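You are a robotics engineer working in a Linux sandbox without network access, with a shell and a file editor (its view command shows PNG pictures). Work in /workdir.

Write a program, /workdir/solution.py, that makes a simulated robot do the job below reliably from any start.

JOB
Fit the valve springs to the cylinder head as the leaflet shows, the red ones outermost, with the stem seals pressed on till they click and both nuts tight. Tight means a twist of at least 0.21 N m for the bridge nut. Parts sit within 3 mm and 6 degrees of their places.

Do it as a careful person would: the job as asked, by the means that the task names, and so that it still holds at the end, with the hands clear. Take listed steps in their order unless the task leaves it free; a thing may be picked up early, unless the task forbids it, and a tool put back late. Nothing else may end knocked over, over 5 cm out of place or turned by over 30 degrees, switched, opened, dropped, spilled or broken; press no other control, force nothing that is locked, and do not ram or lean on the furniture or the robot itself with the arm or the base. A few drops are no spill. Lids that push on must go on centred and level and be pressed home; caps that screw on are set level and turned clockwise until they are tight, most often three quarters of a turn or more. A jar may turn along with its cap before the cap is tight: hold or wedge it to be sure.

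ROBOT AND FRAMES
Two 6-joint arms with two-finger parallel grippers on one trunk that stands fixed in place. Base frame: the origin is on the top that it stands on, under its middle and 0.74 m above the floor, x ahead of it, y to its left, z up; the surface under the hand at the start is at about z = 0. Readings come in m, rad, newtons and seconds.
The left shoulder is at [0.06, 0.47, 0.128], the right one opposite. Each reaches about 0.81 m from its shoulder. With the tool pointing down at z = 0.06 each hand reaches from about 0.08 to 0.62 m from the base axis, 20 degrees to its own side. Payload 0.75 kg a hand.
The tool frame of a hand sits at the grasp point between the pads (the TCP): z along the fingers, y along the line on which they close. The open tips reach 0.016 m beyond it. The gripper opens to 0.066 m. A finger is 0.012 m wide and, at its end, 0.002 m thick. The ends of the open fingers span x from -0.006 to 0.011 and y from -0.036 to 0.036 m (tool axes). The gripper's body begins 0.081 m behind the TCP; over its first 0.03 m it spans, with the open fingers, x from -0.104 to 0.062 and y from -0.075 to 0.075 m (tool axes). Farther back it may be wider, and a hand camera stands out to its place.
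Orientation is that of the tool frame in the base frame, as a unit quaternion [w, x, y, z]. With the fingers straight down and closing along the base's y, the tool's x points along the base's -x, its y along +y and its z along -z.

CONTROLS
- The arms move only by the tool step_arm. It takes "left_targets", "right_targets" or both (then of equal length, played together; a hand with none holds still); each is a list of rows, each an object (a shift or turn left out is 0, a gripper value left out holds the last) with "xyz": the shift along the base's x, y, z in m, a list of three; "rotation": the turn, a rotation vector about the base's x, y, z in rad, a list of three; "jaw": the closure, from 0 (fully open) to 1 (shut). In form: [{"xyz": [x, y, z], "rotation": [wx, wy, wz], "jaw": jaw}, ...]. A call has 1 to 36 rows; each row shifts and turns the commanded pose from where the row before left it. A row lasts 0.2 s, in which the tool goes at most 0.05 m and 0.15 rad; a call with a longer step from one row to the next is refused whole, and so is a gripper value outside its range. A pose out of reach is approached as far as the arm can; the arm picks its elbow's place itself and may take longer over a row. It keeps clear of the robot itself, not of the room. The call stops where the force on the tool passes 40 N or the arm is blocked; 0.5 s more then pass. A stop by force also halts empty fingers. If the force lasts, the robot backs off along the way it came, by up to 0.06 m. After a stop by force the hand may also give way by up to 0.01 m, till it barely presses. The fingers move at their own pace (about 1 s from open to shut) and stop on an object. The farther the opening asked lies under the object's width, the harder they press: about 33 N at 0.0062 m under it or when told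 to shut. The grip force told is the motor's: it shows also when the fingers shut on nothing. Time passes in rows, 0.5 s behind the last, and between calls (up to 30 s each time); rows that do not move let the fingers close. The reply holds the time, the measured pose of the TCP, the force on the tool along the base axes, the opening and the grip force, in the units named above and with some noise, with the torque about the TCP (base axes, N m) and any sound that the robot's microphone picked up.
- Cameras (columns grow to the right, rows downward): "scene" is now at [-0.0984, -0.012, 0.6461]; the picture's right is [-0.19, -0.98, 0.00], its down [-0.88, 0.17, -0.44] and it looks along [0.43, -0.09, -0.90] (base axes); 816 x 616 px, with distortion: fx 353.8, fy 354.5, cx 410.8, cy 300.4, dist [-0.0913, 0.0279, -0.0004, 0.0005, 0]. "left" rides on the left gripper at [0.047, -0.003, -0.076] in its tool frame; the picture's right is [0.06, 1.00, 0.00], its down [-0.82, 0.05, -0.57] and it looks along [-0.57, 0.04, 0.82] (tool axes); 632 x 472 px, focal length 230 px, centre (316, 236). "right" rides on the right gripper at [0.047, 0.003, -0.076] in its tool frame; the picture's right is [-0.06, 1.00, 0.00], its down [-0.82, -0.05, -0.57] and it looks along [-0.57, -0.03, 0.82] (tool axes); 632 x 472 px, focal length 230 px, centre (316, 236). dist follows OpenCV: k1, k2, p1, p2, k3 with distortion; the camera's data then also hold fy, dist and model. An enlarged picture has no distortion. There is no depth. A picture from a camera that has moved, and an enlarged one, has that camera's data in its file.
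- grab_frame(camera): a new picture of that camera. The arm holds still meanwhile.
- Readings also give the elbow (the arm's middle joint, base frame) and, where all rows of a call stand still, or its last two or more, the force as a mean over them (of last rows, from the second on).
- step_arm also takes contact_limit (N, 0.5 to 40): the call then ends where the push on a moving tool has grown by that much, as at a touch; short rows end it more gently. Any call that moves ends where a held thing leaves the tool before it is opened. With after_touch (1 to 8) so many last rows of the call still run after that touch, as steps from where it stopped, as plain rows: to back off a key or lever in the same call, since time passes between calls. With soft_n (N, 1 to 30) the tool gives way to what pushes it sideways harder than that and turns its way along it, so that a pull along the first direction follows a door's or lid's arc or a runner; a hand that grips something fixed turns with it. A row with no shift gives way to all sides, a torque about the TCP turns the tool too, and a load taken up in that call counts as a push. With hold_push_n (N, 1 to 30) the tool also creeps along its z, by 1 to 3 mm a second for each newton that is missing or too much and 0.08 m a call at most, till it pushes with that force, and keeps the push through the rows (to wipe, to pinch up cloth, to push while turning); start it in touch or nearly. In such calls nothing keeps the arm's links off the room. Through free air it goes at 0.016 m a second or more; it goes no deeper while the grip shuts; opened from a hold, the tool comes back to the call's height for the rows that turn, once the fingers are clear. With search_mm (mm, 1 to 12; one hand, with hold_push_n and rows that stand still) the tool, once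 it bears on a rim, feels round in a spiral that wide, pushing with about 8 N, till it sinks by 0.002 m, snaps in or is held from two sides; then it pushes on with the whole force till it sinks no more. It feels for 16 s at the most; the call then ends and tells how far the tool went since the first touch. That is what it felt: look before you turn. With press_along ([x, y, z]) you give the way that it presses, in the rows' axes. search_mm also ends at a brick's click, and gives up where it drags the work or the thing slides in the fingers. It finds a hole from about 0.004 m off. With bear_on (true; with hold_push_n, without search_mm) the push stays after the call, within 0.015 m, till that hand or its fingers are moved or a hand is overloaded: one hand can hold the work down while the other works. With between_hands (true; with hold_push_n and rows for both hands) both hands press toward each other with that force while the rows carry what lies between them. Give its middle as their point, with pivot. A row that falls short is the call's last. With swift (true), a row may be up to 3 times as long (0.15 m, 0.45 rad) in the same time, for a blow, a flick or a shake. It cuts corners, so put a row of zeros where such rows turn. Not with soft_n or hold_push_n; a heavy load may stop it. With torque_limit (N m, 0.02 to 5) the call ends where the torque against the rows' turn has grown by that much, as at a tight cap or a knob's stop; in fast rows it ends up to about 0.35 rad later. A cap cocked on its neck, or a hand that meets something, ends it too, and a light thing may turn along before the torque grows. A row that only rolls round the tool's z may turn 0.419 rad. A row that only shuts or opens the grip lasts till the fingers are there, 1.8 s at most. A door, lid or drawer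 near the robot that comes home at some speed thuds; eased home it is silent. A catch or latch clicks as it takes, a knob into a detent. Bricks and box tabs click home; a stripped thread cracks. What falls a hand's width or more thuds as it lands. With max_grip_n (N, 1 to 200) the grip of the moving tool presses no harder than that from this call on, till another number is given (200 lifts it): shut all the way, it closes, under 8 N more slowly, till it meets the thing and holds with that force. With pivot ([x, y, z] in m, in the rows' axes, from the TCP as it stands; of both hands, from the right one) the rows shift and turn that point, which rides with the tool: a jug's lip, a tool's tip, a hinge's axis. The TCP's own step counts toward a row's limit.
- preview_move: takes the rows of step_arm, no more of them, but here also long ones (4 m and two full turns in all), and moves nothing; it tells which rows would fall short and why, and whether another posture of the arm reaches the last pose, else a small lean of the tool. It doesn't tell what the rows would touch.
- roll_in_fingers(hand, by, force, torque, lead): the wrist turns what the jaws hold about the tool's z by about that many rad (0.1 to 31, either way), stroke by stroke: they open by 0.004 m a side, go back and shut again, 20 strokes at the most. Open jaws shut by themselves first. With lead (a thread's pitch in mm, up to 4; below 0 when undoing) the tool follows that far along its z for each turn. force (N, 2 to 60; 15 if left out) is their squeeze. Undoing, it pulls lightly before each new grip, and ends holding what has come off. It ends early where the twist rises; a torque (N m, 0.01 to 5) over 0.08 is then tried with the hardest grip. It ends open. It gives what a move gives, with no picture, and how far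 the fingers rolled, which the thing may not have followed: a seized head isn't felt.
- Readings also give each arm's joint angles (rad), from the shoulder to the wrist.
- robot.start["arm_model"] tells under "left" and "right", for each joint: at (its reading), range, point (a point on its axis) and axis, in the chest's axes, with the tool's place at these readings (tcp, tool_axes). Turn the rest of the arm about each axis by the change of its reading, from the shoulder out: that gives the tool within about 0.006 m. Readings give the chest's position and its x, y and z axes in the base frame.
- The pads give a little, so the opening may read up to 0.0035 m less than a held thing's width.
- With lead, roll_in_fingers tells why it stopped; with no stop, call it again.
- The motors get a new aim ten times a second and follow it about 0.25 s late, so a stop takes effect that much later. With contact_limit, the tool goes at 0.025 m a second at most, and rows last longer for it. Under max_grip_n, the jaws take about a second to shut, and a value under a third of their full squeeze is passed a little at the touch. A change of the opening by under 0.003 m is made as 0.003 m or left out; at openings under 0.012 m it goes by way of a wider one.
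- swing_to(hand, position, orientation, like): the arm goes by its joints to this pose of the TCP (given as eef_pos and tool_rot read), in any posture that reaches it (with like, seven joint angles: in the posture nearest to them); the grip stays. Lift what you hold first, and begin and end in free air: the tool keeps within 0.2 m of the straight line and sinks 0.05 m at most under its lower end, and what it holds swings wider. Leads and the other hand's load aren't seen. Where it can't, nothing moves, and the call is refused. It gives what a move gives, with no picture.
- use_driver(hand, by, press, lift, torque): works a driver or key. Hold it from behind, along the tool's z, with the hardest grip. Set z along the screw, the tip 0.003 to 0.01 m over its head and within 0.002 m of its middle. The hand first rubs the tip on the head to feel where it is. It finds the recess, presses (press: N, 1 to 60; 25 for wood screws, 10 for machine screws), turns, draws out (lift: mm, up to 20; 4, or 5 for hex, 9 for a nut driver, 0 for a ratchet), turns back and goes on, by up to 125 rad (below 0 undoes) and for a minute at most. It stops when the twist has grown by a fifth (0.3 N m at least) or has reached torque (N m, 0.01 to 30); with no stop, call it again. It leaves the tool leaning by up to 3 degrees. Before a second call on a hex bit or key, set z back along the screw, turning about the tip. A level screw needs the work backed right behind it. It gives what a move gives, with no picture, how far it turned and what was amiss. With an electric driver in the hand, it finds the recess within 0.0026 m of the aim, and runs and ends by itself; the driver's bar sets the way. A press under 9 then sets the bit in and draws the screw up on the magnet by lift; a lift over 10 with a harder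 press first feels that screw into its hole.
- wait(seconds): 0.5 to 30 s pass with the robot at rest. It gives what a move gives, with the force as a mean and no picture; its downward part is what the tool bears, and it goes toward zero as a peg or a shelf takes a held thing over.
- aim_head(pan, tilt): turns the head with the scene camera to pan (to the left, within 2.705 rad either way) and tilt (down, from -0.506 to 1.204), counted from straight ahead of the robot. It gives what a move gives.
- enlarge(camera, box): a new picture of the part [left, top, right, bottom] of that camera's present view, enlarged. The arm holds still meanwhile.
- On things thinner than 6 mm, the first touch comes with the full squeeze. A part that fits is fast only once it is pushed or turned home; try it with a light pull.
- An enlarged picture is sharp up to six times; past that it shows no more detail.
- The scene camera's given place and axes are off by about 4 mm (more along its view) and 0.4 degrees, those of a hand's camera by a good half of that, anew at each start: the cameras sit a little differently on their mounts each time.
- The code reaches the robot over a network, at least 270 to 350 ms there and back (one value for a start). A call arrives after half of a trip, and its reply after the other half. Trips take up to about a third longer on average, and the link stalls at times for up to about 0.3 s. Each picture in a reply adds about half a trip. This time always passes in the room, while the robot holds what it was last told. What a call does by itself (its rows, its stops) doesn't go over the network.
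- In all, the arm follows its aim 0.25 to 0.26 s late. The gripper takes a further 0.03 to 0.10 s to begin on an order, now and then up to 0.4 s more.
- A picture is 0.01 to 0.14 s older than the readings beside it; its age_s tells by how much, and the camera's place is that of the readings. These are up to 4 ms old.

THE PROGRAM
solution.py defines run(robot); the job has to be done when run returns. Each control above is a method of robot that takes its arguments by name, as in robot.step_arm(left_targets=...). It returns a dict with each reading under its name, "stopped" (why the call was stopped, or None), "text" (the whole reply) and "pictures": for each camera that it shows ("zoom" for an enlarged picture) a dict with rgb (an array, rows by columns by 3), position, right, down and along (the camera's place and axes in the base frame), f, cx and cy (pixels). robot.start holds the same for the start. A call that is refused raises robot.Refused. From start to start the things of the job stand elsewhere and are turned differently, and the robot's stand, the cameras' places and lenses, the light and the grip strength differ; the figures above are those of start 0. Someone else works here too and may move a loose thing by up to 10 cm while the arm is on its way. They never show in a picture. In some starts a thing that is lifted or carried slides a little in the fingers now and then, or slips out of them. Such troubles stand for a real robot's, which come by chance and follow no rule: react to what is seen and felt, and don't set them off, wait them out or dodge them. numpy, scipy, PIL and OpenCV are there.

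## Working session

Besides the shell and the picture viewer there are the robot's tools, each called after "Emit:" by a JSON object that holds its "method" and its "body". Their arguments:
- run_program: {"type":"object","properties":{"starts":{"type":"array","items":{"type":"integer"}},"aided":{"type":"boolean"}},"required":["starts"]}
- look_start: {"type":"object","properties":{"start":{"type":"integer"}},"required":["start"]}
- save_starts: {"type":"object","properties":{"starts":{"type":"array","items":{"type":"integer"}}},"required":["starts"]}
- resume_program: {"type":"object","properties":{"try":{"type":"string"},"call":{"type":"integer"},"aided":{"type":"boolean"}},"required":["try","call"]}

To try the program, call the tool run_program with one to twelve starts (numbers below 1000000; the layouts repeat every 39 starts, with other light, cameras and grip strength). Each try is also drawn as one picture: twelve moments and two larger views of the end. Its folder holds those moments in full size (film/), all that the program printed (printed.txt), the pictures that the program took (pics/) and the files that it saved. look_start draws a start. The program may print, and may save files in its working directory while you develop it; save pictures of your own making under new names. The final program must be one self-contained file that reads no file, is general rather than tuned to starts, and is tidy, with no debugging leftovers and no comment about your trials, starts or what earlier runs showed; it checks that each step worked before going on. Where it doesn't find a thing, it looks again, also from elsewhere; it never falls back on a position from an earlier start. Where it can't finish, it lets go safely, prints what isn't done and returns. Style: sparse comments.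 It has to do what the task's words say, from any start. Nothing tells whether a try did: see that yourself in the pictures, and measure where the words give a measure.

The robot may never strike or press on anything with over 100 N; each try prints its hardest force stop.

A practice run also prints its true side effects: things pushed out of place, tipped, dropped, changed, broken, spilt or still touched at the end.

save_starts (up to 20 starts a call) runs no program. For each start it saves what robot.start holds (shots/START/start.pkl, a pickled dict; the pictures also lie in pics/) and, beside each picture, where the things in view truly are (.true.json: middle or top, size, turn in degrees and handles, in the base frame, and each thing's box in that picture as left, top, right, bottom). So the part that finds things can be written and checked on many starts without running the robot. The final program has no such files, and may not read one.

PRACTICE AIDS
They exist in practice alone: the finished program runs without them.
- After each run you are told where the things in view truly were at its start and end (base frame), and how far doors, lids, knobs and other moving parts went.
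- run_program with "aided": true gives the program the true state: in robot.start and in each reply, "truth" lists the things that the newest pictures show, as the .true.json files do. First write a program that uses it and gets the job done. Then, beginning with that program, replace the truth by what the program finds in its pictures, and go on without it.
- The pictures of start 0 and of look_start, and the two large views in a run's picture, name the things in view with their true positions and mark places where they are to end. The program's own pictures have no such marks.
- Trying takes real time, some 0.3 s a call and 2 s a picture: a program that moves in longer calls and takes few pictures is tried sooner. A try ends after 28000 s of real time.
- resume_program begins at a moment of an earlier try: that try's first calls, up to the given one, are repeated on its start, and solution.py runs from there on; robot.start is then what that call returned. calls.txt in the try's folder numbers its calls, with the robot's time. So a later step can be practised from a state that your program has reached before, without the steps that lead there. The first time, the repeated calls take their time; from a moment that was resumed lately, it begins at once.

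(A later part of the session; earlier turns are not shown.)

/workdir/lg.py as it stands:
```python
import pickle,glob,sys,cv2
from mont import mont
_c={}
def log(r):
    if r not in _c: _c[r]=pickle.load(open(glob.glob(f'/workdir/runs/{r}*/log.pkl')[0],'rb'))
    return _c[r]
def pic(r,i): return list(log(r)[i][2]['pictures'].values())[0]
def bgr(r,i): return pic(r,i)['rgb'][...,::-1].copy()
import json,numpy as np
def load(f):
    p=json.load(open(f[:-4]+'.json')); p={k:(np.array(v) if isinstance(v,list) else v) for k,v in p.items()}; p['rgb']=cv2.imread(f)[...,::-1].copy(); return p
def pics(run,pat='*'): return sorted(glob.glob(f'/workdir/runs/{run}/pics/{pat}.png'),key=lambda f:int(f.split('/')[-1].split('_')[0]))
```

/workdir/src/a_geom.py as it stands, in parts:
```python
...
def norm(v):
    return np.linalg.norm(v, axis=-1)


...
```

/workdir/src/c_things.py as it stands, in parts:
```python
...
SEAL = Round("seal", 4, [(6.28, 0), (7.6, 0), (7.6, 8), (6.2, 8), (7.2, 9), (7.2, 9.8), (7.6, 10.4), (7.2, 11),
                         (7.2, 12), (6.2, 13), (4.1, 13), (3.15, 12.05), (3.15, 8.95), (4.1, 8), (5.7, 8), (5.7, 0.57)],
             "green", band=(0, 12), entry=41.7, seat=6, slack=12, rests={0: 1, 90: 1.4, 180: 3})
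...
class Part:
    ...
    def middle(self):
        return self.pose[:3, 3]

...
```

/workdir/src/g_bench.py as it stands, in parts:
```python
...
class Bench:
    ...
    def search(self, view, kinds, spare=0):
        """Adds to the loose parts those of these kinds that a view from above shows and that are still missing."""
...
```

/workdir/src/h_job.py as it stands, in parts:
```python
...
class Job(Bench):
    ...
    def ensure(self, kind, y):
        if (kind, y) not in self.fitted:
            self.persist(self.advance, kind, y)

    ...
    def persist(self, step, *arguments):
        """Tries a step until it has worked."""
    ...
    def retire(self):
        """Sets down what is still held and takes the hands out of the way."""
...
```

```bash
cd /workdir; cat src/c_things.py
```

```text
# ---------------------------------------------------------------- the things of the job

class Solid:
    """A box (three half sizes in mm) or a drum (radius and half height), for keeping clear of."""

    def __init__(self, half, pose, loose=False):
        self.half, self.pose, self.loose = np.array(half) * MM, pose, loose

    def at(self, pose):
        return Solid(self.half / MM, pose @ self.pose, self.loose)

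    def gap(self, points):
        local = carry(inv(self.pose), points)
        if len(self.half) == 2:
            local = np.stack([norm(local[..., :2]), local[..., 2]], -1)
        beyond = abs(local) - self.half
        return norm(beyond.clip(0)) + beyond.max(-1).clip(None, 0)

    def may_hide(self, part, eye):
        """Whether it lies on the eye's side of a plane that parts it from the part."""
        gap = self.gap(part.middle)
        away = unit(self.gap(part.middle + np.eye(3) * MM) - self.gap(part.middle - np.eye(3) * MM))
        return ((part.middle - part.hull) @ away).max() - 2 * MM < gap < min(0.1, away @ (part.middle - eye))

    @property
    def corners(self):
        if len(self.half) == 2:
            return carry(self.pose, np.vstack([circle(16) * self.half[0] + UP * z * self.half[1] for z in (-1, 1)]))
        return carry(self.pose, np.array(list(itertools.product((-1, 1), repeat=3))) * self.half)


def standing(half, x=0, y=0, z=0):
    return Solid(half, frame(pos=np.array([x, y, z + half[-1]]) * MM))


def gap_to(solids, points):
    return np.min([points[..., 2]] + [solid.gap(points) for solid in solids], axis=0)


class Behind:
    """Those edges of a shape that a solid does not hide."""

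    def __init__(self, shape, solid):
        self.shape, self.solid = shape, solid

    def edges(self, eye):
        points, tangents = self.shape.edges(eye)
        free = self.solid.gap(np.linspace(points, eye, 50)).min(0) > MM
        return points[free], tangents[free]


class Fixture:
    """Something that stands level on the table, with its frame at a known height."""

    def __init__(self, name, shape, rough, solids, height=0.0):
        self.name, self.shape, self.rough, self.solids, self.height = name, shape, rough, solids, height


def board(name, half, top, pegs):
    pieces = [(Block(half + (7,)), UP * 7 * MM)]
    pieces += [(Lathe([(0, 14), (r, 14), (r, top), (0, top)], gap=2 * MM), np.array([x, y, 0]) * MM)
               for x, y, r in pegs]
    return Fixture(name, Group(pieces), Group(pieces),
                   [standing(half + (27,), z=-40)] + [standing((r, top / 2), x, y) for x, y, r in pegs])


def cylinder_head():
    post = Lathe([(0, 0), (9.2, 0), (9.2, 1.5), (5.2, 1.5), (5.2, 13.3), (4.8, 13.7), (2.5, 13.7),
                  (2.5, 41.2), (2, 41.7), (0, 41.7)], gap=2 * MM)
    stud = Lathe([(0, 0), (3.9, 0), (3.9, 67.8), (3, 68.7), (0, 68.7)], gap=2 * MM)
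    labels = [[(-36 + 6 * a, y + 9.9 * b, 0.1) for a, b in ((1, 1), (1, -1), (-1, -1), (-1, 1))] for y in STEMS]
    labels = [(corners[k - 1], corners[k]) for corners in labels for k in range(4)]
    deck = [((x, -108, 4), (x, 108, 4)) for x in (-59.7, -53.5, 53.5, 59.7)] \
        + [((-46, y, 0), (46, y, 0)) for y in (-125.1, 125.1)]
    shape = Group([(post, EY * y * MM) for y in STEMS] + [(stud, EY * y * MM) for y in STUDS]
                  + [(Wire(labels, 2 * MM), 0 * EY), (Wire(deck, 4 * MM), 0 * EY)])
    solids = [standing((63, 125, 36), z=-72), standing((75, 140, 27), z=-112)]
    solids += [standing((3.2, 112, 2), x) for x in (-56.6, 56.6)]
    solids += [standing(half, y=y) for y in STEMS for half in ((2.5, 20.85), (5.2, 6.85))]
    solids += [standing((3.9, 34.35), y=y) for y in STUDS]
    return Fixture("head", shape, Wire(labels + deck, 7 * MM), solids, 72 * MM)


def leaflet():
    lean = turn(EY * 27 * DEG)
    lines = [((0, -205, 3), (0, 205, 3))] + [(lean @ (-1.4, y, 8), lean @ (-1.4, y, 120)) for y in (-210, 210)]
    card = Solid((30, 222, 155), frame(lean, lean @ (0.027, 0, 0.152)))
    return Fixture("leaflet", Wire(lines, 4 * MM), Wire(lines, 7 * MM), [card])


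STEMS, STUDS = (75, 25, -25, -75), (113, -113)
HEAD, LEAFLET = cylinder_head(), leaflet()
BOARDS = (board("spring board", (60, 105), 18.5,
                [(x, y, r) for x, r in ((29.6, 8.5), (-33.5, 4.6)) for y in (-78, -26, 26, 78)]),
          board("retainer board", (80, 135), 21.5,
                [(-44.6, y, 3.1) for y in (110, 64, 18, -28)] + [(-51.6, -85, 4), (-1.7, -105, 4)]))
TRUNK = standing((45, 200), -10)
ROBOT = [TRUNK, standing((62, 70), -10, z=60), standing((80, 12), -10)]
ROBOT += [standing(half, 60, y) for y in (-470, 470) for half in ((112, 10), (90, 105))]
WALL, TABLE = standing((20, 700, 300), 370, z=-72), standing((340, 580, 0), -20, z=-72)


def directions(count):
    k = np.arange(count) + 0.5
    z = 1 - 2 * k / count
    return np.r_[[UP, -UP], np.c_[np.sqrt(1 - z * z)[:, None] * np.c_[np.cos(2.4 * k), np.sin(2.4 * k)], z]]


class Round:
    """A kind of round part; its z points up when it is fitted.

    It is held on its band. Its foot meets the stem or stud at entry and is home at seat, in mm over the deck;
    up to slack over that it may be let go.
    rests tells for each tilt at which it may be set down how many grips it then still takes.
    """
    either_way, certain = False, 0.38

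    def __init__(self, name, count, outline, tint, band, entry, seat, slack, rests):
        height = max(z for _, z in outline)
        self.entry, self.seat, self.rests = (entry + height / 2) * MM, (seat + height / 2) * MM, rests
        self.name, self.count, self.band = name, count, (np.array(band) - height / 2) * MM
        gap = 0.6 + height / 16 if height < 20 else 1.5
        self.shape = self.detail = Lathe(outline, tint, gap * MM, -height / 2)
        self.radius, self.top, self.size = self.shape.radius, self.shape.top, self.shape.size
        self.pixel, self.span = self.size / 24, 16 * MM
        self.slack, self.ends = slack * MM, np.outer((-1, 1), UP * self.top)
        self.hull, self.solid = self.shape.hull, Solid((self.radius / MM, height / 2), frame(), True)

    def guesses(self, ray):
        return [shortest_turn(UP, axis) for axis in directions(180) if axis @ ray < 0.1 or not self.either_way]

    def variants(self, view, close, pose):
        poses = nearby(view.eye, pose, (-7, 0, 7), (-12, -6, 0, 6, 12))
        pose = sweep(view, self.shape, poses, 3, 0.6, colour=0.3)[0][1]
        poses = nearby(view.eye, pose, (-8, -4, 0, 4, 8), (-6, -3, 0, 3, 6))
        return [sweep(close, self.shape, poses, 9, colour=0)[0][1]]

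    def alike(self, a, b):
        return angle(a[:3, 2], b[:3, 2]) < 20 * DEG


class Spring(Round):
    either_way, certain = True, 0.26

    def __init__(self, tint):
        tube = [(10.5, 0), (12.3, 0), (13, 0.7), (13, 39.3), (12.3, 40), (10.5, 40), (9.8, 39.3), (9.8, 0.7)]
        super().__init__(tint + " spring", 2, tube, tint,
                         band=(0, 40), entry=41.7, seat=0, slack=2.4, rests={0: 1, 90: 1.4})
        self.detail = Coil(tint)

    def variants(self, view, close, pose):
        view, tint = close.facing(pose[:3, 3], 0.5 * MM, 1.5 * self.size), self.shape.tint
        whole, wire = Patch(view, view.blot(tint, 17, True)), Patch(view, view.tint(tint, True) > 0.5)
        ray, axis = unit(pose[:3, 3] - view.eye), pose[:3, 2]
        mirrored = axis_frame(axis - 2 * (axis @ ray) * ray, pose[:3, 3])
        poses = [whole.fit_outline(self.shape, start) for start in (pose, mirrored)]
        for scales in ((4, 3, 2, 2, 1.5), (2, 1.5, 1.5, 1, 1)):
            poses = np.concatenate([pose @ frame(about(UP, np.arange(4) * np.pi / 2)) for pose in poses])
            found = sorted((wire.fit_wire(self.detail, pose, scales) for pose in poses), key=lambda item: -item[0])
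            poses = [found[0][1]]
        return poses + [sweep(close, self.detail, poses[0] @ SPINS, 2, colour=0)[0][1]]


class Bar:
    """The bridge; its y runs along it."""
    name, count, either_way, certain = "bridge", 1, True, 0.38
    shape = detail = Block((17, 128, 5), [(y, 7.5) for y in STEMS] + [(y, 4.8) for y in STUDS], "orange")
    radius, top, size, pixel, span = 17 * MM, 5 * MM, shape.size, 1.8 * MM, 0.13
    hull = np.array(list(itertools.product((-17, 0, 17), range(-128, 129, 8), (-5, 5)))) * MM
    solid = Solid((17, 128, 5), frame(), True)
    entry, seat, slack, rests = 73.7 * MM, 50 * MM, 2.8 * MM, {0: 1}
    ends = np.outer(STUDS, EY * MM)

    def guesses(self, ray):
        return about(UP, np.arange(0, 180, 3) * DEG)

    def variants(self, view, close, pose):
        rolls = pose @ frame(about(EY, np.arange(-90, 90, 12) * DEG))
        poses = [shifted(roll @ frame(about(UP, a * DEG)), unit(pose[:3, 3] - view.eye) * depth * MM)
                 for roll in rolls for a in (-1.5, 0, 1.5) for depth in (-12, 0, 12)]
        return [sweep(view, self.shape, nearby(view.eye, pose, (-6, -3, 0, 3, 6), (-5, 0, 5)), 4, 0.6)[0][1]
                for _, pose in sweep(view, self.shape, poses, 10, 0.8)[:3]]

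    def alike(self, a, b):
        return abs(a[:3, 1] @ b[:3, 1]) > np.cos(4 * DEG)


SEAL = Round("seal", 4, [(6.28, 0), (7.6, 0), (7.6, 8), (6.2, 8), (7.2, 9), (7.2, 9.8), (7.6, 10.4), (7.2, 11),
                         (7.2, 12), (6.2, 13), (4.1, 13), (3.15, 12.05), (3.15, 8.95), (4.1, 8), (5.7, 8), (5.7, 0.57)],
             "green", band=(0, 12), entry=41.7, seat=6, slack=12, rests={0: 1, 90: 1.4, 180: 3})
RETAINER = Round("retainer", 4, [(4.9, 0), (8, 0), (9, 1), (9, 5), (12.86, 5), (13.4, 5.54), (13.4, 9.46), (12.86, 10),
                                 (5.43, 10), (3.9, 8.6), (3.9, 1)],
                 None, band=(5, 10), entry=41.7, seat=35, slack=2.6, rests={0: 1, 40: 1.3, 78: 1.8, 90: 2.4, 180: 4.2})
NUT = Round("nut", 2, [(4.95, 0), (8.45, 0), (9, 0.55), (9, 5), (14.45, 5), (15, 5.55), (15, 14.45), (14.45, 15),
                       (4.95, 15), (4.35, 14.25), (4.35, 0.75)],
            "brass", band=(5, 15), entry=68.7, seat=55, slack=10.5, rests={0: 1, 90: 2.2, 180: 4})
RED, BLUE, BRIDGE = Spring("red"), Spring("blue"), Bar()
STUD_END = Lathe([(0, 55), (3.9, 55), (3.9, 67.8), (3, 68.7), (0, 68.7)], gap=1.2 * MM)
BRIDGED = Group([(Behind(HEAD.rough, standing((17, 128, 27.5))), 0 * UP), (BRIDGE.shape, UP * BRIDGE.seat)]
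                + [(STUD_END, EY * y * MM) for y in STUDS])


class Part:
    def __init__(self, kind, pose, merit=0.0):
        self.kind, self.pose, self.merit = kind, pose, merit

    @property
    def middle(self):
        return self.pose[:3, 3]

    @property
    def solid(self):
        return self.kind.solid.at(self.pose)

    @property
    def hull(self):
        return carry(self.pose, self.kind.hull)
```

```bash
cd /workdir; cat src/e_arm.py
```

```text
# ---------------------------------------------------------------- the arms

class Trouble(Exception):
    """A step that did not work and may be tried again."""


class Stuck(Exception):
    """A step that is given up."""


OPEN, TIP = 66 * MM, 15.8 * MM
LOWEST = np.array([-2.6, -1.5, 0.5, -2.4, 0.3, -2.85])
HIGHEST = np.array([2.6, 1.15, 2.8, 2.4, 2.1, 2.85])
FRICTION, SAG = np.array([4.2, 6.5, 7.5, 2.3, 2, 3.8]) / 1000, np.array([0, 8, 3, 0, 0, 0]) / 1000


def finger(back, across, out, half_width):
    """A point of the finger on the +y side: back from its tip, across and out from 0 to 1; in mm."""
    near, far = -1.5 - 0.36 * back, 8.5 + 0.19 * back + 0.9 * min(max(back - 44, 0), 11)
    inner, outer = 0.1 * back, min(1.6 + 0.467 * back, 27)
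    return near + across * (far - near), half_width + inner + out * (outer - inner), TIP / MM - back


def fingers(width, backs=(0, 3, 7, 12, 18, 25, 34, 44, 56, 70, 85)):
    one = [finger(back, across, out, width / 2 / MM) for back in backs
           for across, out in ((0, 0), (1, 0), (0, 1), (0.5, 1), (1, 1), (0, 0.5), (1, 0.5))]
    return np.r_[one, np.multiply(one, (1, -1, 1))] * MM


def finger_edges(width):
    ends = [((0, 0, 0), (0, 1, 0)), ((1, 0, 0), (38, 0, 0)), ((1, 1, 1), (28, 1, 1)), ((1, 1, 0), (28, 1, 0))]
    lines = np.array([[finger(*end, width / 2 / MM) for end in pair] for pair in ends])
    return Wire(np.r_[lines, lines * (1, -1, 1)], 1.5 * MM)


BODY = np.array([(x, y, -78) for x in (-30, 0, 32, 65) for y in (-78, -52, -26, 0, 26, 52, 78)]
                + [(x, y, -125) for x in (-30, 18, 65) for y in (-78, -26, 26, 78)]
                + [(x, y, z) for x in (-65, -107) for y in (-30, 0, 30) for z in (-95, -130, -160, -190)]
                + [(x, y, z) for x, y in ((-45, 0), (45, 0), (0, -45), (0, 45)) for z in (-170, -220)]) * MM
SIGHT = np.linspace((39, 0, -60), (15, 0, -10), 8) * MM
CASING = standing((47.5, 78, 25), 17.5, z=-128), standing((40, 30, 48), -67, z=-191)


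def clearance(solids, poses, points):
    """For each pose, how near these points of the tool come to the solids or the table (up to 3 cm)."""
    cloud = carry(poses, points).astype(np.float32)
    gaps = np.minimum(cloud[..., 2] + MM, 0.03)
    for solid in solids:
        corners = solid.corners
        low, high = corners.min(0) - 0.03, corners.max(0) + 0.03
        near = (cloud[..., 2] < high[2]) & (cloud[..., 1] > low[1]) & (cloud[..., 1] < high[1]) \
            & (cloud[..., 0] > low[0]) & (cloud[..., 0] < high[0])
        gaps[near] = np.minimum(gaps[near], solid.gap(cloud[near]) + solid.loose * MM)
    return gaps.min(1)


def body_clearance(solids, poses):
    """The same for the gripper's body, between whose points a small thing could pass."""
    room = clearance(solids, poses, BODY)
    rims = np.vstack([np.zeros(3)] + [solid.corners[::3] for solid in solids if solid.half[0] < 0.016])
    rims = rims[(rims[:, 2] > 0.02) & (cKDTree(poses[:, :3, 3]).query(rims)[0] < 0.2)]
    for box in CASING if len(rims) else ():
        room = np.minimum(room, box.gap(carry(inv(poses), rims)).min(1) - MM)
    return room


def eased(count):
    return (1 - np.cos(np.arange(1, count + 1) * np.pi / count)) / 2


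class Arm:
    """Poses given to an arm and read from it are the tool's true ones, as far as the chart knows."""

    def __init__(self, robot, side, chart):
        self.robot, self.side, self.chart = robot, side, chart
        self.read(robot.start)
        self.lens = Shot.of(robot.start["pictures"][side])
        self.mount = self.told_mount = inv(forward(side, self.joints)) @ self.lens.pose
        self.aim = self.joints + self.lag(self.joints, 0)
        self.held, self.shunned, self.calibrated = None, [], False

    def read(self, reply):
        w, x, y, z = reply[self.side + "_tool_rot"]
        rot = Rotation.from_quat((x, y, z, w)).as_matrix()
        self.joints = backward(self.side, frame(rot, reply[self.side + "_eef_pos"]))
        self.width, self.force = reply[self.side + "_grip_width"], np.array(reply[self.side + "_wrist_force"])
        return reply

    @property
    def pose(self):
        return forward(self.side, self.joints + self.chart[self.side])

    @property
    def load(self):
        return Part(self.held.kind, self.pose @ self.held.pose)

    def lag(self, joints, sides):
        """How far the joints stay behind their aims: by their weight, and by friction on the side they came from."""
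        out = UPPER_ARM * np.sin(joints[..., 1:2] + UPPER_BEND) * np.eye(6)[1]
        return sides * (FRICTION + 0.026 * out) - SAG - 0.06 * out

    def strain(self, poses):
        """0 for an easy posture, more near the arm's limits, infinite beyond them."""
        q = backward(self.side, poses) - self.chart[self.side]
        room = np.minimum(q - LOWEST, HIGHEST - q).min(-1)
        room = np.minimum(room, np.maximum(1.9 - abs(q[..., 5]), 1.45 - q[..., 4]))
        return np.where(room < 0, np.inf, (1 - room / 0.3).clip(0) ** 2)

    def rows(self, path):
        targets = np.r_[[self.joints] * 4, path - self.chart[self.side]]
        sides = ((targets[4:] - targets[:-4]) / 0.0015).clip(-1, 1)
        aims = targets[4:] + self.lag(targets[4:], sides)
        poses, rows = forward(self.side, np.r_[[self.aim], aims]), []
        for step in map(twist, poses[1:], poses):
            count = int(max(norm(step[:3]) / 0.048, norm(step[3:]) / 0.145)) + 1
            rows += [{"xyz": (step[:3] / count).tolist(), "rotation": (step[3:] / count).tolist()}] * count
        return rows, aims[-1], sides[-1]

    def step(self, rows, **options):
        reply = self.read(self.robot.step_arm(**{self.side + "_targets": rows}, **options))
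        if reply["stopped"]:
            self.aim = self.joints + self.lag(self.joints, 0)
        if self.held and (self.width < 7 * MM or "left the tool" in (reply["stopped"] or "")):
            name, self.held = self.held.kind.name, None
            raise Trouble(f"a {name} slipped out of the {self.side} hand")
        return reply

    def play(self, path, trust=1.0, **options):
        """Runs through the joint angles, a row each, then mends the idea of where the aim is; gives why it stopped."""
        rows, aim, sides = self.rows(path)
        for first in range(0, len(rows), 36):
            stopped = self.step(rows[first:first + 36], **options)["stopped"]
            if stopped:
                return stopped
        least, most = (self.joints + self.lag(self.joints, np.where(abs(sides) < 1, end, sides)) for end in (-1, 1))
        self.aim = aim + trust * (aim.clip(least, most) - aim)

    def timed(self, path, pace):
        """The joint path, as rows that start and end gently and go at most about pace a row."""
        poses = forward(self.side, path)
        steps = np.array(list(map(twist, poses[1:], poses)))
        way = np.r_[0, np.cumsum(np.maximum(norm(steps[:, :3]) / pace, norm(steps[:, 3:]) / 0.14) + 1e-6)]
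        ticks = eased(int(1.5 * way[-1]) + 2) * way[-1]
        return np.transpose([np.interp(ticks, way, column) for column in path.T])

    def line(self, goal, pace=0.012):
        start = self.pose
        poses = np.array([twisted(start, twist(goal, start) * k / 8) for k in range(9)])
        return self.timed(backward(self.side, poses), pace)

    def go(self, path, trust=1.0, **options):
        stopped = self.play(path, trust, **options)
        if stopped:
            raise Trouble(f"the {self.side} arm was stopped: {stopped}")

    def slide(self, goal, pace=0.012, **options):
        self.go(self.line(self.drawn_in(goal), pace), **options)

    def drawn_in(self, poses):
        """The poses, moved level as far as it takes to reach them and to keep off the wall."""
        if HEAD in self.chart.known:
            gap = WALL.at(self.chart.place(HEAD)).gap(carry(poses, BODY)).min(-1)
            poses = shifted(poses, EX * gap.clip(None, 0)[..., None])
        wrist = poses[..., :3, 3] - poses[..., :3, 2] * HAND - SHOULDER[self.side]
        over = norm(wrist[..., :2]) - np.sqrt((0.599 ** 2 - wrist[..., 2] ** 2).clip(0.01))
        return shifted(poses, -unit(wrist * (1, 1, 0)) * over.clip(0)[..., None])

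    def room(self, solids, poses, width=None):
        """For each pose, how near the hand and what it holds come to the solids."""
        points = [fingers(width or self.width)] + ([self.held.hull] if self.held else [])
        return np.minimum(clearance(solids, poses, np.vstack(points)), body_clearance(solids, poses))

    def travel(self, goal, solids):
        """To the goal by way of the joints, and just high enough to clear the solids."""
        ends = self.joints + self.chart[self.side], backward(self.side, goal)
        poses = forward(self.side, np.linspace(*ends, 41))
        lift, solids = np.zeros(len(poses)), [solid for solid in solids if solid.corners[:, 2].max() < 0.35]
        if body_clearance(solids, self.drawn_in(poses[-1:]))[0] < 0:
            raise Trouble(f"there is no room for the {self.side} hand")
        for _ in range(30):
            short = (0.018 - self.room(solids, self.drawn_in(shifted(poses, lift[:, None] * UP)))).clip(0, 0.03)
            if short.max() < 2 * MM:
                break
            lift += short * 1.2
        lift = np.maximum(lift, ndimage.gaussian_filter1d(ndimage.maximum_filter1d(lift, 7), 1.5, mode="nearest"))
        legs = [shifted(poses[0], np.linspace(0, lift[0], 6)[:, None] * UP), shifted(poses, lift[:, None] * UP),
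                shifted(poses[-1], np.linspace(lift[-1], 0, 6)[:, None] * UP)]
        paths = [self.timed(backward(self.side, self.drawn_in(leg)), pace)
                 for leg, pace, rise in zip(legs, (0.025, 0.042, 0.02), (lift[0], 1, lift[-1])) if rise > MM]
        self.go(np.vstack(paths))

    def settle(self, goal, points, within, height, tries, **options):
        """Corrects until these points of the tool are that near to where the goal has them, sideways and in height."""
        stops = 0
        for attempt in range(tries):
            miss = (carry(goal, points) - carry(self.pose, points)) / (1 + 0.15 * attempt)
            if norm(miss[..., :2]).max() < within and abs(miss[..., 2]).max() < height:
                return
            stopped = self.play(self.line(goal), 0.6, **options)
            stops += bool(stopped)
            if stopped and (stops > 1 or not options) or norm(self.force) > 26:
                raise Trouble(f"the {self.side} hand met something")

    def jaws(self, width, **options):
        self.step([{"jaw": float(np.clip(1 - width / OPEN, 0, 1))}], **options)

    def push(self, force, seconds):
        """Presses straight down; gives what was heard."""
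        rows = [{}] * min(round(seconds * 5), 36)
        reply = self.step(rows, hold_push_n=float(force), press_along=[0, 0, -1])
        if not reply["stopped"]:
            self.aim = self.joints + self.lag(self.joints, self.sides(-UP))
        return reply.get("heard") or ""

    def upright(self, point, roll):
        """The tool's pose straight down at a point, with the wrist at this angle."""
        return forward(self.side, np.r_[backward(self.side, frame(DOWN, point))[:5], roll])

    def roll(self, to, sink, pace, **options):
        """Turns the wrist to an angle while the tool sinks; gives why it stopped."""
        start, end = self.joints + self.chart[self.side], backward(self.side, shifted(self.pose, -UP * sink))
        return self.play(np.linspace(start, np.r_[end[:5], to], int(abs(to - start[5]) / pace) + 2)[1:], **options)

    def sides(self, way):
        """The way each joint turns when the tool goes this way."""
        turned = backward(self.side, shifted(self.pose, way * 0.005)) - backward(self.side, self.pose)
        return (turned / 0.0015).clip(-1, 1)

    def rise(self, height, pace=0.012):
        goal = self.drawn_in(shifted(self.pose, UP * height))
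        self.slide(goal, pace)
        if goal[2, 3] - self.pose[2, 3] > height / 3:
            self.slide(goal, pace)

    def look(self, points=None):
        """A picture from the hand, enlarged to these points if any are given."""
        if points is None:
            picture = self.robot.grab_frame(camera=self.side)["pictures"][self.side]
        else:
            self.lens.pose = self.pose @ self.mount
            box = self.lens.box(points)
            picture = self.robot.enlarge(camera=self.side, box=box)["pictures"]["zoom"]
        shot = Shot.of(picture)
        self.joints = backward(self.side, shot.pose @ inv(self.told_mount))
        shot.pose = self.pose @ self.mount
        return shot

    def past_fingers(self, shot):
        """A copy of the picture in which the fingers are left out."""
        shot = shot.copy()
        for backs in ((0, 44), (44, 56, 80)):
            for points in np.split(carry(self.pose, fingers(self.width, backs)), 2):
                shot.hide(points, shot.f * 0.01)
        return shot

    def blind(self, poses, points):
        """For each pose, the share of these points that the hand's camera would not show."""
        self.lens.pose = self.pose @ self.mount
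        shot = self.past_fingers(self.lens)
        return 1 - shot.sample(shot.clear, shot.pixels(carry(self.pose @ inv(poses), points))).mean(1)

    def find_fingers(self):
        """Sets the camera's mount by where it shows the fingers."""
        self.jaws(0.036)
        shape = finger_edges(self.width)
        shot = self.look(carry(self.pose, shape.points * 1.2))
        ray = unit(self.pose[:3, 3] - shot.eye)
        view = shot.facing(self.pose[:3, 3], 0.35 * MM, 0.055)
        pose = sweep(view, shape, [shifted(self.pose, ray * d * MM) for d in range(-6, 7, 2)], 20)[0][1]
        pose, _ = fit(shot, shape, frame(self.pose[:3, :3], pose[:3, 3]), (5, 3, 2, 2), spread(2 * MM, 0.003))
        note("fingers", self.side, agreement(shot, shape, pose), twist(pose, self.pose) * 1000)  #dev
        if agreement(shot, shape, pose) < 0.4:
            return False
        self.mount = inv(pose) @ shot.pose
        return True
```

```bash
cd /workdir; for r in 022 019 016; do echo == $r; grep -nE "#####|TROUBLE|grip seal|miss|closed" runs/${r}_start1/log.txt | head -24 | cut -c1-150; done; cat exp/e42.py exp/e7.py | head -60; cat build.py; cat plansim.py
```

```text
== 022
1:   0     0 ##### prepare attempt 0
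52:  41    66 ##### advance seal -75 attempt 0
58:  45    94   grip seal tilt 1 lean 30 [ 3.25  0.   14.37] cost 1.1 [0.3 3.2 inf inf]
67:  53   110   miss [ 0.42  0.76  0.65 -0.14  0.84  0.13]
69:  54   111   closed 14.1 force [-0.4 -0.1 -0.5]
108:  81   167 ##### press_on -75 attempt 0
124:  93   195 ##### advance seal -25 attempt 0
133:  98   206   grip seal tilt 90 lean 40 [ 3.1  0.  14.5] cost 5.0 [1.  4.  4.6 inf]
144: 108   228   miss [ 0.37  2.7  -3.61 12.41  3.73 -1.2 ]
146: 109   229   closed 12.9 force [-2.9  0.1 13.7]
161: 119   253 ##### advance seal -25 attempt 1
173: 132   283   grip seal tilt 179 lean 45 [ 3.15  0.   13.65] cost 0.8 [inf inf 5.4 9.1]
180: 138   299   miss [-0.22  0.67  0.34  1.64 -1.17 -1.16]
182: 139   300   closed 14.4 force [-1.5 -3.7  1.4]
196: 148   325 ##### advance seal -25 attempt 2
204: 156   338   grip seal tilt 90 lean 45 [ 3.15  0.   12.95] cost 0.7 [0.8 5.3 6.  inf]
211: 162   350   miss [ 0.81 -0.67  0.11 -2.25  2.38  0.73]
213: 163   352   closed 14.4 force [ 0.9 -3.   0. ]
248: 186   403 ##### press_on -25 attempt 0
265: 199   428 ##### advance seal 25 attempt 0
272: 204   439   grip seal tilt 1 lean 8 [ 3.43  0.   12.8 ] cost 0.1 [ 0.  3. inf inf]
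277: 208   446   miss [-0.41 -0.07  0.61 -3.75  2.83 -1.41]
279: 209   447   closed 14.4 force [-0.1 -1.   1.6]
312: 230   492 ##### press_on 25 attempt 0
== 019
== 016
46:  29    50 ##### seal -75 attempt 0
52:  33    74   grip seal tilt 1 lean 30 [ 3.25  0.   14.37] cost 1.1 [0.3 3.2 inf inf]
59:  39    86   miss [ 0.21 -0.06 -0.22 -0.65 -3.4  -2.83]
61:  40    87   closed 14.1 force [ 0.8 -2.2 -0.1]
102:  69   130 ##### seal -25 attempt 0
108:  73   138   grip seal tilt 1 lean 15 [ 3.37  0.   14.32] cost 0.3 [0.2 3.1 inf inf]
113:  77   145   miss [ 0.26  0.92  0.17 -0.51  2.76  4.21]
115:  78   147   closed 14.4 force [-2.4 -0.6  3.4]
142:  97   174 TROUBLE the seal is caught on its way down
145:  99   177 ##### seal -25 attempt 1
169: 115   197 TROUBLE the seal is caught on its way down
171: 116   199 ##### seal -25 attempt 2
201: 138   227 TROUBLE the seal is caught on its way down
203: 139   228 ##### seal -25 attempt 3
224: 152   244 TROUBLE the seal is caught on its way down
226: 153   246 ##### seal -25 attempt 4
256: 175   273 TROUBLE the seal is caught on its way down
258: 176   275 ##### seal -25 attempt 5
279: 189   291 TROUBLE the seal is caught on its way down
281: 190   292 ##### seal -25 attempt 6
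312: 208   318 ##### seal 25 attempt 0
320: 212   324   grip seal tilt 90 lean 40 [ 3.1  0.  14.5] cost 4.3 [1.  4.  4.6 inf]
329: 220   342   miss [-1.75  2.65 -3.99 10.16  2.87 -1.57]
331: 221   343   closed 13.3 force [-2.8  4.3 13. ]
def experiment(robot):
    job = Job(robot); rng = np.random.default_rng(0); out = []
    for arm in job.arms: job.park(arm)
    for arm in job.arms:
        for solids, n in (([TRUNK], 110), (ROBOT[1:], 50)):
            got = 0
            while got < n:
                N = 2000
                pos = np.c_[rng.uniform(0.03, 0.3, N), rng.uniform(-0.55, 0.55, N), rng.choice([0.015, 0.03, 0.08, 0.14], N)]
                rot = about(UP, rng.uniform(0, 6.3, N)) @ about(EY, rng.uniform(0, 1, N)) @ about(UP, rng.uniform(0, 6.3, N)) @ DOWN
                P = frame(rot, pos)
                c = np.min([s.gap(carry(P, np.r_[BODY, fingers(0.03)])).min(1) for s in solids], axis=0)
                ok = (c > -0.01) & (c < 0.045) & (arm.strain(P) < 0.8) & (carry(P, BODY)[..., 2].min(1) > 0.005)
                for p, cc in list(zip(P[ok], c[ok]))[:n - got]:
                    qs = np.linspace(arm.joints, backward(arm.side, shifted(p, UP * 0.0)), 7)
                    ps = forward(arm.side, qs)
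                    rows = [{"xyz": t[:3].tolist(), "rotation": t[3:].tolist()} for t in map(twist, ps[1:], ps)]
                    try: r = robot.preview_move(**{arm.side + "_targets": rows})["text"]
                    except robot.Refused as e: r = "REF " + str(e)
                    out.append((arm.side, len(solids), p, cc, r)); got += 1
    pickle.dump(out, open("probe.pkl", "wb"))
def experiment(robot):
    job, x = restore("/workdir/runs/016_start5/cp_nut113.pkl", robot); arm = job.arms[0]
    job.setbacks = Trouble, robot.Refused, ValueError, cv2.error
    job.clicked, job.tight = set(STEMS), set()
    for a in job.arms: a.shunned = []
    job.let_go(arm)
    job.confirm(arm, NUT, 113)
    job.persist(job.advance, NUT, -113)
    for y in STUDS:
        job.persist(job.wind, y, 1.2 * MM)
    checkpoint(job, "low")

    def yaw(y):
        robot.grab_frame(camera=arm.side)
        c = [t for t in _D["truth"] if "nut" in t["name"]]
        t = min(c, key=lambda t: norm(t["centre"] - job.seat(NUT, y)[:3, 3])) if c else None
        return t and (t["yaw"], t["centre"])

    def grip(y, q6, across=1.5):
        arm.jaws(0.044)
        def at(middle):
            tool = forward(arm.side, np.r_[backward(arm.side, frame(DOWN, middle + UP * (TIP - 2.5 * MM)))[:5], q6])
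            return shifted(tool, -tool[:3, 0] * across * MM)
        if arm.pose[2, 3] > 0.165:
            job.travel(arm, at(job.seat(NUT, y)[:3, 3] + UP * 0.035))
        else:
            q = arm.joints + job.chart[arm.side]
            arm.play(arm.timed(np.linspace(q, np.r_[q[:5], q6], 9), 0.01))
        nut = job.inspect(arm, NUT, y, 1 * MM); job.over_seat(nut, y)
        arm.settle(at(nut.middle), UP * TIP, 0.8 * MM, 1.5 * MM, 5)
        note("  in tool", carry(inv(arm.pose), nut.middle) * 1e3)
        arm.jaws(0)
        return nut

    def creep(y, by, count, limit):
        start = arm.pose[:3, 3]
        for k in range(count):
            r = arm.step([{"rotation": (forward(arm.side, arm.aim)[:3, 2] * by).tolist()}, {}, {}])
            arm.aim[5] += by
# build.py final | dev [exp.py] [NAME=value ...]
import sys,glob
src=''.join(open(f).read() for f in sorted(glob.glob('/workdir/src/[a-y]_*.py')))
if sys.argv[1]=='final':
    out=''.join(l for l in src.splitlines(True) if not l.rstrip().endswith('#dev'))
else:
    out=src+open('/workdir/src/z_dev.py').read()
    for a in sys.argv[2:]:
        out+='\n'+(open(a).read() if a.endswith('.py') else a+'\n')
compile(out,'solution.py','exec'); open('/workdir/solution.py','w').write(out); print(len(out.splitlines()),'lines')
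# planner-only simulation on the true layouts
from dv import *
import json,traceback
import dv
dv.note=dv.truth=lambda *a: None
class R:
    Refused=type('Refused',(Exception,),{})
class Sim(Job):
    def examine(s,arm,part): return len(viewpoints(arm,part,s.solids(part)))>0
    def views(s): return iter(())
    def back_off(s,arm): s.log.append('!')
    def take(s,arm,part,seat,reluctance):
        cost,tool,width=choose_grip(arm,part,seat,s.solids(part),reluctance)
        if not np.isfinite(cost):
            s.loose=sorted(s.loose,key=lambda o:o is part); s.log.append('nogrip'); raise Trouble('no grip')
        s.forget(part); arm.held=Part(part.kind,centred(part.kind,inv(tool)@part.pose)); arm.width=width
        s.log.append('%s%.0f'%(arm.side[0],angle(part.pose[:3,2],UP)/DEG)); s.grips+=1
    def put_down(s,arm,heir):
        tool=choose_rest(arm,heir,s.solids())
        if tool is None: s.log.append('norest'); raise Trouble('no rest')
        p=Part(arm.held.kind,tool@arm.held.pose); s.loose.insert(0,p); arm.held=None; s.log.append('(%.0f,%.0f)'%tuple(p.middle[:2]*100))
    def insert(s,arm,rot,y): arm.held=None; s.log.append('L%.0f'%(angle(rot[:,2],-UP)/DEG))
    def inspect(s,arm,kind,y,h=0): s.fitted.append((kind,y))
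def layout(k,seed):
    rng=np.random.default_rng(seed*100+k); r=R(); r.start=pickle.load(open('shots/%d/start.pkl'%k,'rb')); job=Sim(r); T={}
    for f in glob.glob('shots/%d/pics/*.true.json'%k):
        d=json.load(open(f)); d=d if isinstance(d,list) else d.get('things',d)
        for t in d: T[t['name'],tuple(t['centre'])]=t
    F={'twin head':HEAD,'spring board':BOARDS[0],'retainer board':BOARDS[1],'valve spring leaflet':LEAFLET}
    K={'red valve spring':RED,'blue valve spring':BLUE,'spring retainer':RETAINER,'spring bridge':BRIDGE,'stem seal':SEAL,'bridge nut':NUT}
    for f,(m,p) in zip((HEAD,)+BOARDS+(LEAFLET,),pickle.load(open('tmp/fixtures.pkl','rb'))[k]): job.chart.enter(f,p)
    for t in T.values():
        if t['name'] in K:
            kind=K[t['name']]; S=job.chart.solids(); c=np.array(t['centre'],float)
            if kind is BRIDGE: poses=[frame(about(UP,(t['yaw']+90)*DEG)@about(ax,s*t['tilt']*DEG),c) for s in (-1,1) for ax in (EX,EY)]
            else: poses=[frame(about(UP,a)@about(EY,t['tilt']*DEG),c) for a in rng.uniform(0,6.3,12)]
            job.loose.append(Part(kind,max(poses,key=lambda p:min(gap_to(S,carry(p,kind.hull)).min(),-0.0005))))
    job.loose=[job.loose[i] for i in rng.permutation(len(job.loose))]
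    if seed>1:
        for p in job.loose:
            if rng.random()<0.3 and p.kind is not BRIDGE:
                for _ in range(20):
                    d=circle(36)[rng.integers(36)]*0.1; q=p.hull+d; q[:,2]-=q[:,2].min()
                    if np.min([s.gap(q).min() for s in job.solids(p)])>0.003: p.pose=shifted(p.pose,d-UP*p.hull[:,2].min()); break
    return job
if __name__=='__main__':
    seed=int(sys.argv[1])
    for k in eval(sys.argv[2]):
        job=layout(k,seed); job.grips=0; out=[]; t0=time.time()
        for kind,places in STEPS:
            for y in places:
                job.log=[]
                try: job.ensure(kind,y)
                except Stuck as e:
                    job.log=job.log[:12]+['STUCK '+str(e)]; job.fitted.append((kind,y))
                    for a in job.arms: a.held=None
                if len(job.log)>4 or len({x[0] for x in job.log}&{'l','r'})>1 or 'noop' in job.log or '!' in job.log or 'STUCK' in job.log[-1]: out.append('%s%d: %s'%(kind.name[:3],y,' '.join(job.log)))
        print(k,'head',job.chart[HEAD][:2].round(2),'grips',job.grips,'%.0fs'%(time.time()-t0),' | '.join(out),flush=True)
```

```bash
cd /workdir; cat > tmp/misses.py <<'E'
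import glob,re,sys
import numpy as np
n=0
for f in sorted(glob.glob('runs/0*_start*/log.txt')):
    if int(f[5:8])<int(sys.argv[1]): continue
    g=None
    for l in open(f):
        if '  grip ' in l: g=l
        elif ' miss [' in l and g:
            m=np.array(re.search(r'\[(.*)\]',l).group(1).split(),float)[:3]; n+=1
            c=float(re.search(r'cost ([\d.]+|inf)',g).group(1))
            if np.linalg.norm(m)>2.2 or c>3: print(f[5:-8],g.split('[')[0].strip(),'cost',c,'miss',m)
        elif 'no room to grip' in l or 'does not get at' in l: print(f[5:-8],l.strip())
print(n)
E
./py tmp/misses.py 20 | cut -c1-130
```

```text
022_start1 98   206   grip seal tilt 90 lean 40 cost 5.0 miss [ 0.37  2.7  -3.61]
022_start2 557   982   grip bridge tilt 41 lean 41 cost 1.2 miss [-0.8   0.33 -3.18]
023_start21 143   271   grip seal tilt 90 lean 40 cost 3.8 miss [ 0.11  0.87 -0.53]
026_start19 66   132   grip seal tilt 90 lean 53 cost 1.5 miss [ 5.85 10.54 -5.24]
026_start19 87   165   grip seal tilt 90 lean 53 cost 3.3 miss [ 6.32  9.52 -6.24]
632
```

```bash
cd /workdir; cat > exp/e50.py <<'E'
def experiment(robot):
    job = Job(robot)
    job.persist(job.prepare)
    seals = [p for p in job.loose if p.kind is SEAL]
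    first = min(seals, key=lambda p: norm(p.middle[:2] - (0.307, 0.101)))
    job.loose = sorted(job.loose, key=lambda p: p is not first)
    try:
        job.ensure(SEAL, 75)
        print("ok")
    except Stuck as e:
        print("stuck", e)
    job.retire()
E
./py build.py dev exp/e50.py; cat dv.py
```

```text
2141 lines
# development helpers around the sources
import sys,glob,time; sys.path.insert(0,'/workdir')
from lg import *
for _f in sorted(glob.glob('/workdir/src/[a-y]_*.py')): exec(compile(open(_f).read(),_f,'exec'))
def note(*a): print(*a)
def draw(*a): pass
np.set_printoptions(precision=3,suppress=True,linewidth=170)
def qm(q): return Rotation.from_quat([q[1],q[2],q[3],q[0]]).as_matrix()
def toolpose(r,h): return frame(qm(r[h+'_tool_rot']),r[h+'_eef_pos'])
def show(shot,items,k=1,crop=None,gamma=1,im=None,dot=10):
    im=cv2.resize((255*(shot.rgb[...,::-1]/255.)**gamma).astype('u1'),None,fx=k,fy=k,interpolation=cv2.INTER_CUBIC); al=[]
    for j,(shape,pose) in enumerate(items):
        _,px,_=drawn(shot,shape,pose); ok=shot.sample(shot.clear,px)[0]>0; al.append(px)
        for u,o in zip((px+0.5)*k-0.5,ok):
            if abs(u).max()<5000: cv2.circle(im,tuple((u*16).round().astype(int).tolist()),dot,[(255,0,255),(0,255,255),(255,255,0)][j%3] if o else (128,128,128),-1,cv2.LINE_AA,4)
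    if crop:
        px=np.vstack(al)*k; c=(px.max(0)+px.min(0))/2; h=max(np.ptp(px,axis=0)/[4/3,1])/2*crop
        im=cv2.getRectSubPix(im,(int(h*8/3),int(2*h)),tuple(map(float,c)))
    return im
def bundle(make,g,free,obs,reaches,sig=None,prior=spread(0.02,0.3)):
    """obs: list of [shots-with-args, pose]; make(g,arg)->shape.  Parameters by numeric slopes at the matched points."""
    g0=dict(g); P0=[o[1] for o in obs]
    for reach in reaches:
        nf=len(free); N=nf+6*len(obs); H=np.zeros((N,N)); b=np.zeros(N); med=[]; cache={}
        def mk(k,arg):
            if (k,arg) not in cache: cache[k,arg]=make(g if k is None else {**g,k:g[k]+0.02},arg)
            return cache[k,arg]
        for i,(shots,pose) in enumerate(obs):
            for shot,arg in shots:
                pts,px,n=drawn(shot,mk(None,arg),pose); off,pl,_=trace(shot,px,n,reach); J=np.zeros((len(px),N))
                for j,k in enumerate(free):
                    p2,_,_=drawn(shot,mk(k,arg),pose); d=p2[np.argmin(norm(pts[:,None]-p2[None]),1)]-pts if len(p2)!=len(pts) else p2-pts
                    d[norm(d)>0.08*MM]=0; J[:,j]=((shot.pixels(pts+d)-px)*n).sum(1)/0.02
                for j in range(6):
                    J[:,nf+6*i+j]=((shot.pixels(carry(twisted(pose,np.eye(6)[j]*1e-5)@inv(pose),pts))-px)*n).sum(1)/1e-5
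                s=max(0.4,reach/4); w=pl/(1+(off/s)**2)/s**2; H+=J.T@(J*w[:,None]); b+=J.T@(w*off); med+=list(abs(off[pl>0]))
            sl=slice(nf+6*i,nf+6*i+6); H[sl,sl]+=prior; b[sl]+=prior@twist(P0[i],pose)
        for j,k in enumerate(free):
            s=(sig or {}).get(k,1.0); H[j,j]+=1/s**2; b[j]+=(g0[k]-g[k])/s**2
        x=np.linalg.solve(H,b); g={**g,**{k:g[k]+x[j] for j,k in enumerate(free)}}
        for i,o in enumerate(obs): o[1]=twisted(o[1],x[nf+6*i:nf+6*i+6])
    print('med %.2f'%np.median(med),{k:round(float(g[k]),2) for k in free})
    return g
def keep(*a): pass
def checkpoint(*a,**k): pass
NAMED=dict(HEAD=HEAD, LEAFLET=LEAFLET, B0=BOARDS[0], B1=BOARDS[1], SEAL=SEAL, RED=RED, BLUE=BLUE, RETAINER=RETAINER, NUT=NUT, BRIDGE=BRIDGE, robot=None)
Part.__repr__ = lambda p: "%s %.2f [%.1f %.1f %.1f] t%.0f" % (p.kind.name, p.merit, *p.middle * 1e3, angle(p.pose[:3, 2], UP) / DEG)
class U(pickle.Unpickler):
    def find_class(s,m,n): return Exception if n=='Refused' else super().find_class(m,n)
    def persistent_load(s,k): return globals()[k[6:]] if k.startswith('class:') else NAMED[k]
def unp(f): return U(open(f,'rb')).load()
import os
def index(run):
    f=run+'/index.pkl'
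    if not os.path.exists(f): pickle.dump({int(cv2.imread(p).sum(dtype=np.int64)):p for p in glob.glob(run+'/pics/*.png')},open(f,'wb'))
    return pickle.load(open(f,'rb'))
def kept(f):
    key,ff,c,pose,clear,truth,rest=unp(f); shot=Shot(cv2.imread(index(f.split('/keep/')[0])[key])[...,::-1].copy(),ff,c,pose); shot.clear=cv2.imdecode(clear,0)
    return (shot,truth)+tuple(rest)
```

Emit:
{"method": "run_program", "body": {"starts": [118], "aided": true}}

```text
start 118: the program ran to its end; ended at 192 s after 105 calls; force stops 0; side effects: none; picture: runs/031_start118/film.png
truly, at the start (base frame, m): red valve spring middle [0.426, 0.19, 0.013], turned -90.0 degrees; spring retainer middle [0.478, -0.315, 0.005], turned 137.0 degrees; blue valve spring middle [0.356, 0.182, 0.034], turned -107.0 degrees; spring retainer middle [0.367, -0.219, 0.008], turned -65.0 degrees; blue valve spring middle [0.289, 0.195, 0.034], turned 176.0 degrees; spring retainer middle [0.29, -0.316, 0.019], turned 171.0 degrees; red valve spring middle [0.344, 0.134, 0.034], turned 1.0 degrees; spring retainer middle [0.302, -0.472, 0.019], turned -23.0 degrees; spring bridge middle [0.424, -0.335, 0.019], turned -90.0 degrees; stem seal middle [0.405, 0.145, 0.007], turned -50.0 degrees; stem seal middle [0.33, 0.268, 0.021], turned 100.0 degrees; stem seal middle [0.269, 0.311, 0.007], turned 12.0 degrees; stem seal middle [0.307, 0.101, 0.007], turned -104.0 degrees; bridge nut middle [0.253, -0.504, 0.008], turned -18.0 degrees; bridge nut middle [0.363, -0.441, 0.022], turned 130.0 degrees; spring board middle [0.335, 0.236, 0.01], turned -91.0 degrees
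truly, at the end (base frame, m): red valve spring middle [0.426, 0.19, 0.013], turned -90.0 degrees; spring retainer middle [0.478, -0.315, 0.005], turned 137.0 degrees; blue valve spring middle [0.356, 0.183, 0.034], turned -108.0 degrees; spring retainer middle [0.367, -0.219, 0.008], turned -65.0 degrees; blue valve spring middle [0.289, 0.195, 0.034], turned 176.0 degrees; spring retainer middle [0.29, -0.316, 0.019], turned 171.0 degrees; red valve spring middle [0.344, 0.134, 0.034], turned 1.0 degrees; spring retainer middle [0.302, -0.472, 0.019], turned -23.0 degrees; spring bridge middle [0.424, -0.335, 0.019], turned -90.0 degrees; stem seal middle [0.405, 0.145, 0.007], turned -50.0 degrees; stem seal middle [0.325, 0.025, 0.086], turned 73.0 degrees; stem seal middle [0.269, 0.311, 0.007], turned 12.0 degrees; stem seal middle [0.314, 0.098, 0.008], turned -82.0 degrees; bridge nut middle [0.253, -0.504, 0.008], turned -18.0 degrees; bridge nut middle [0.363, -0.441, 0.022], turned 130.0 degrees; retainer board middle [0.365, -0.365, 0.011], turned -90.0 degrees
ok
```

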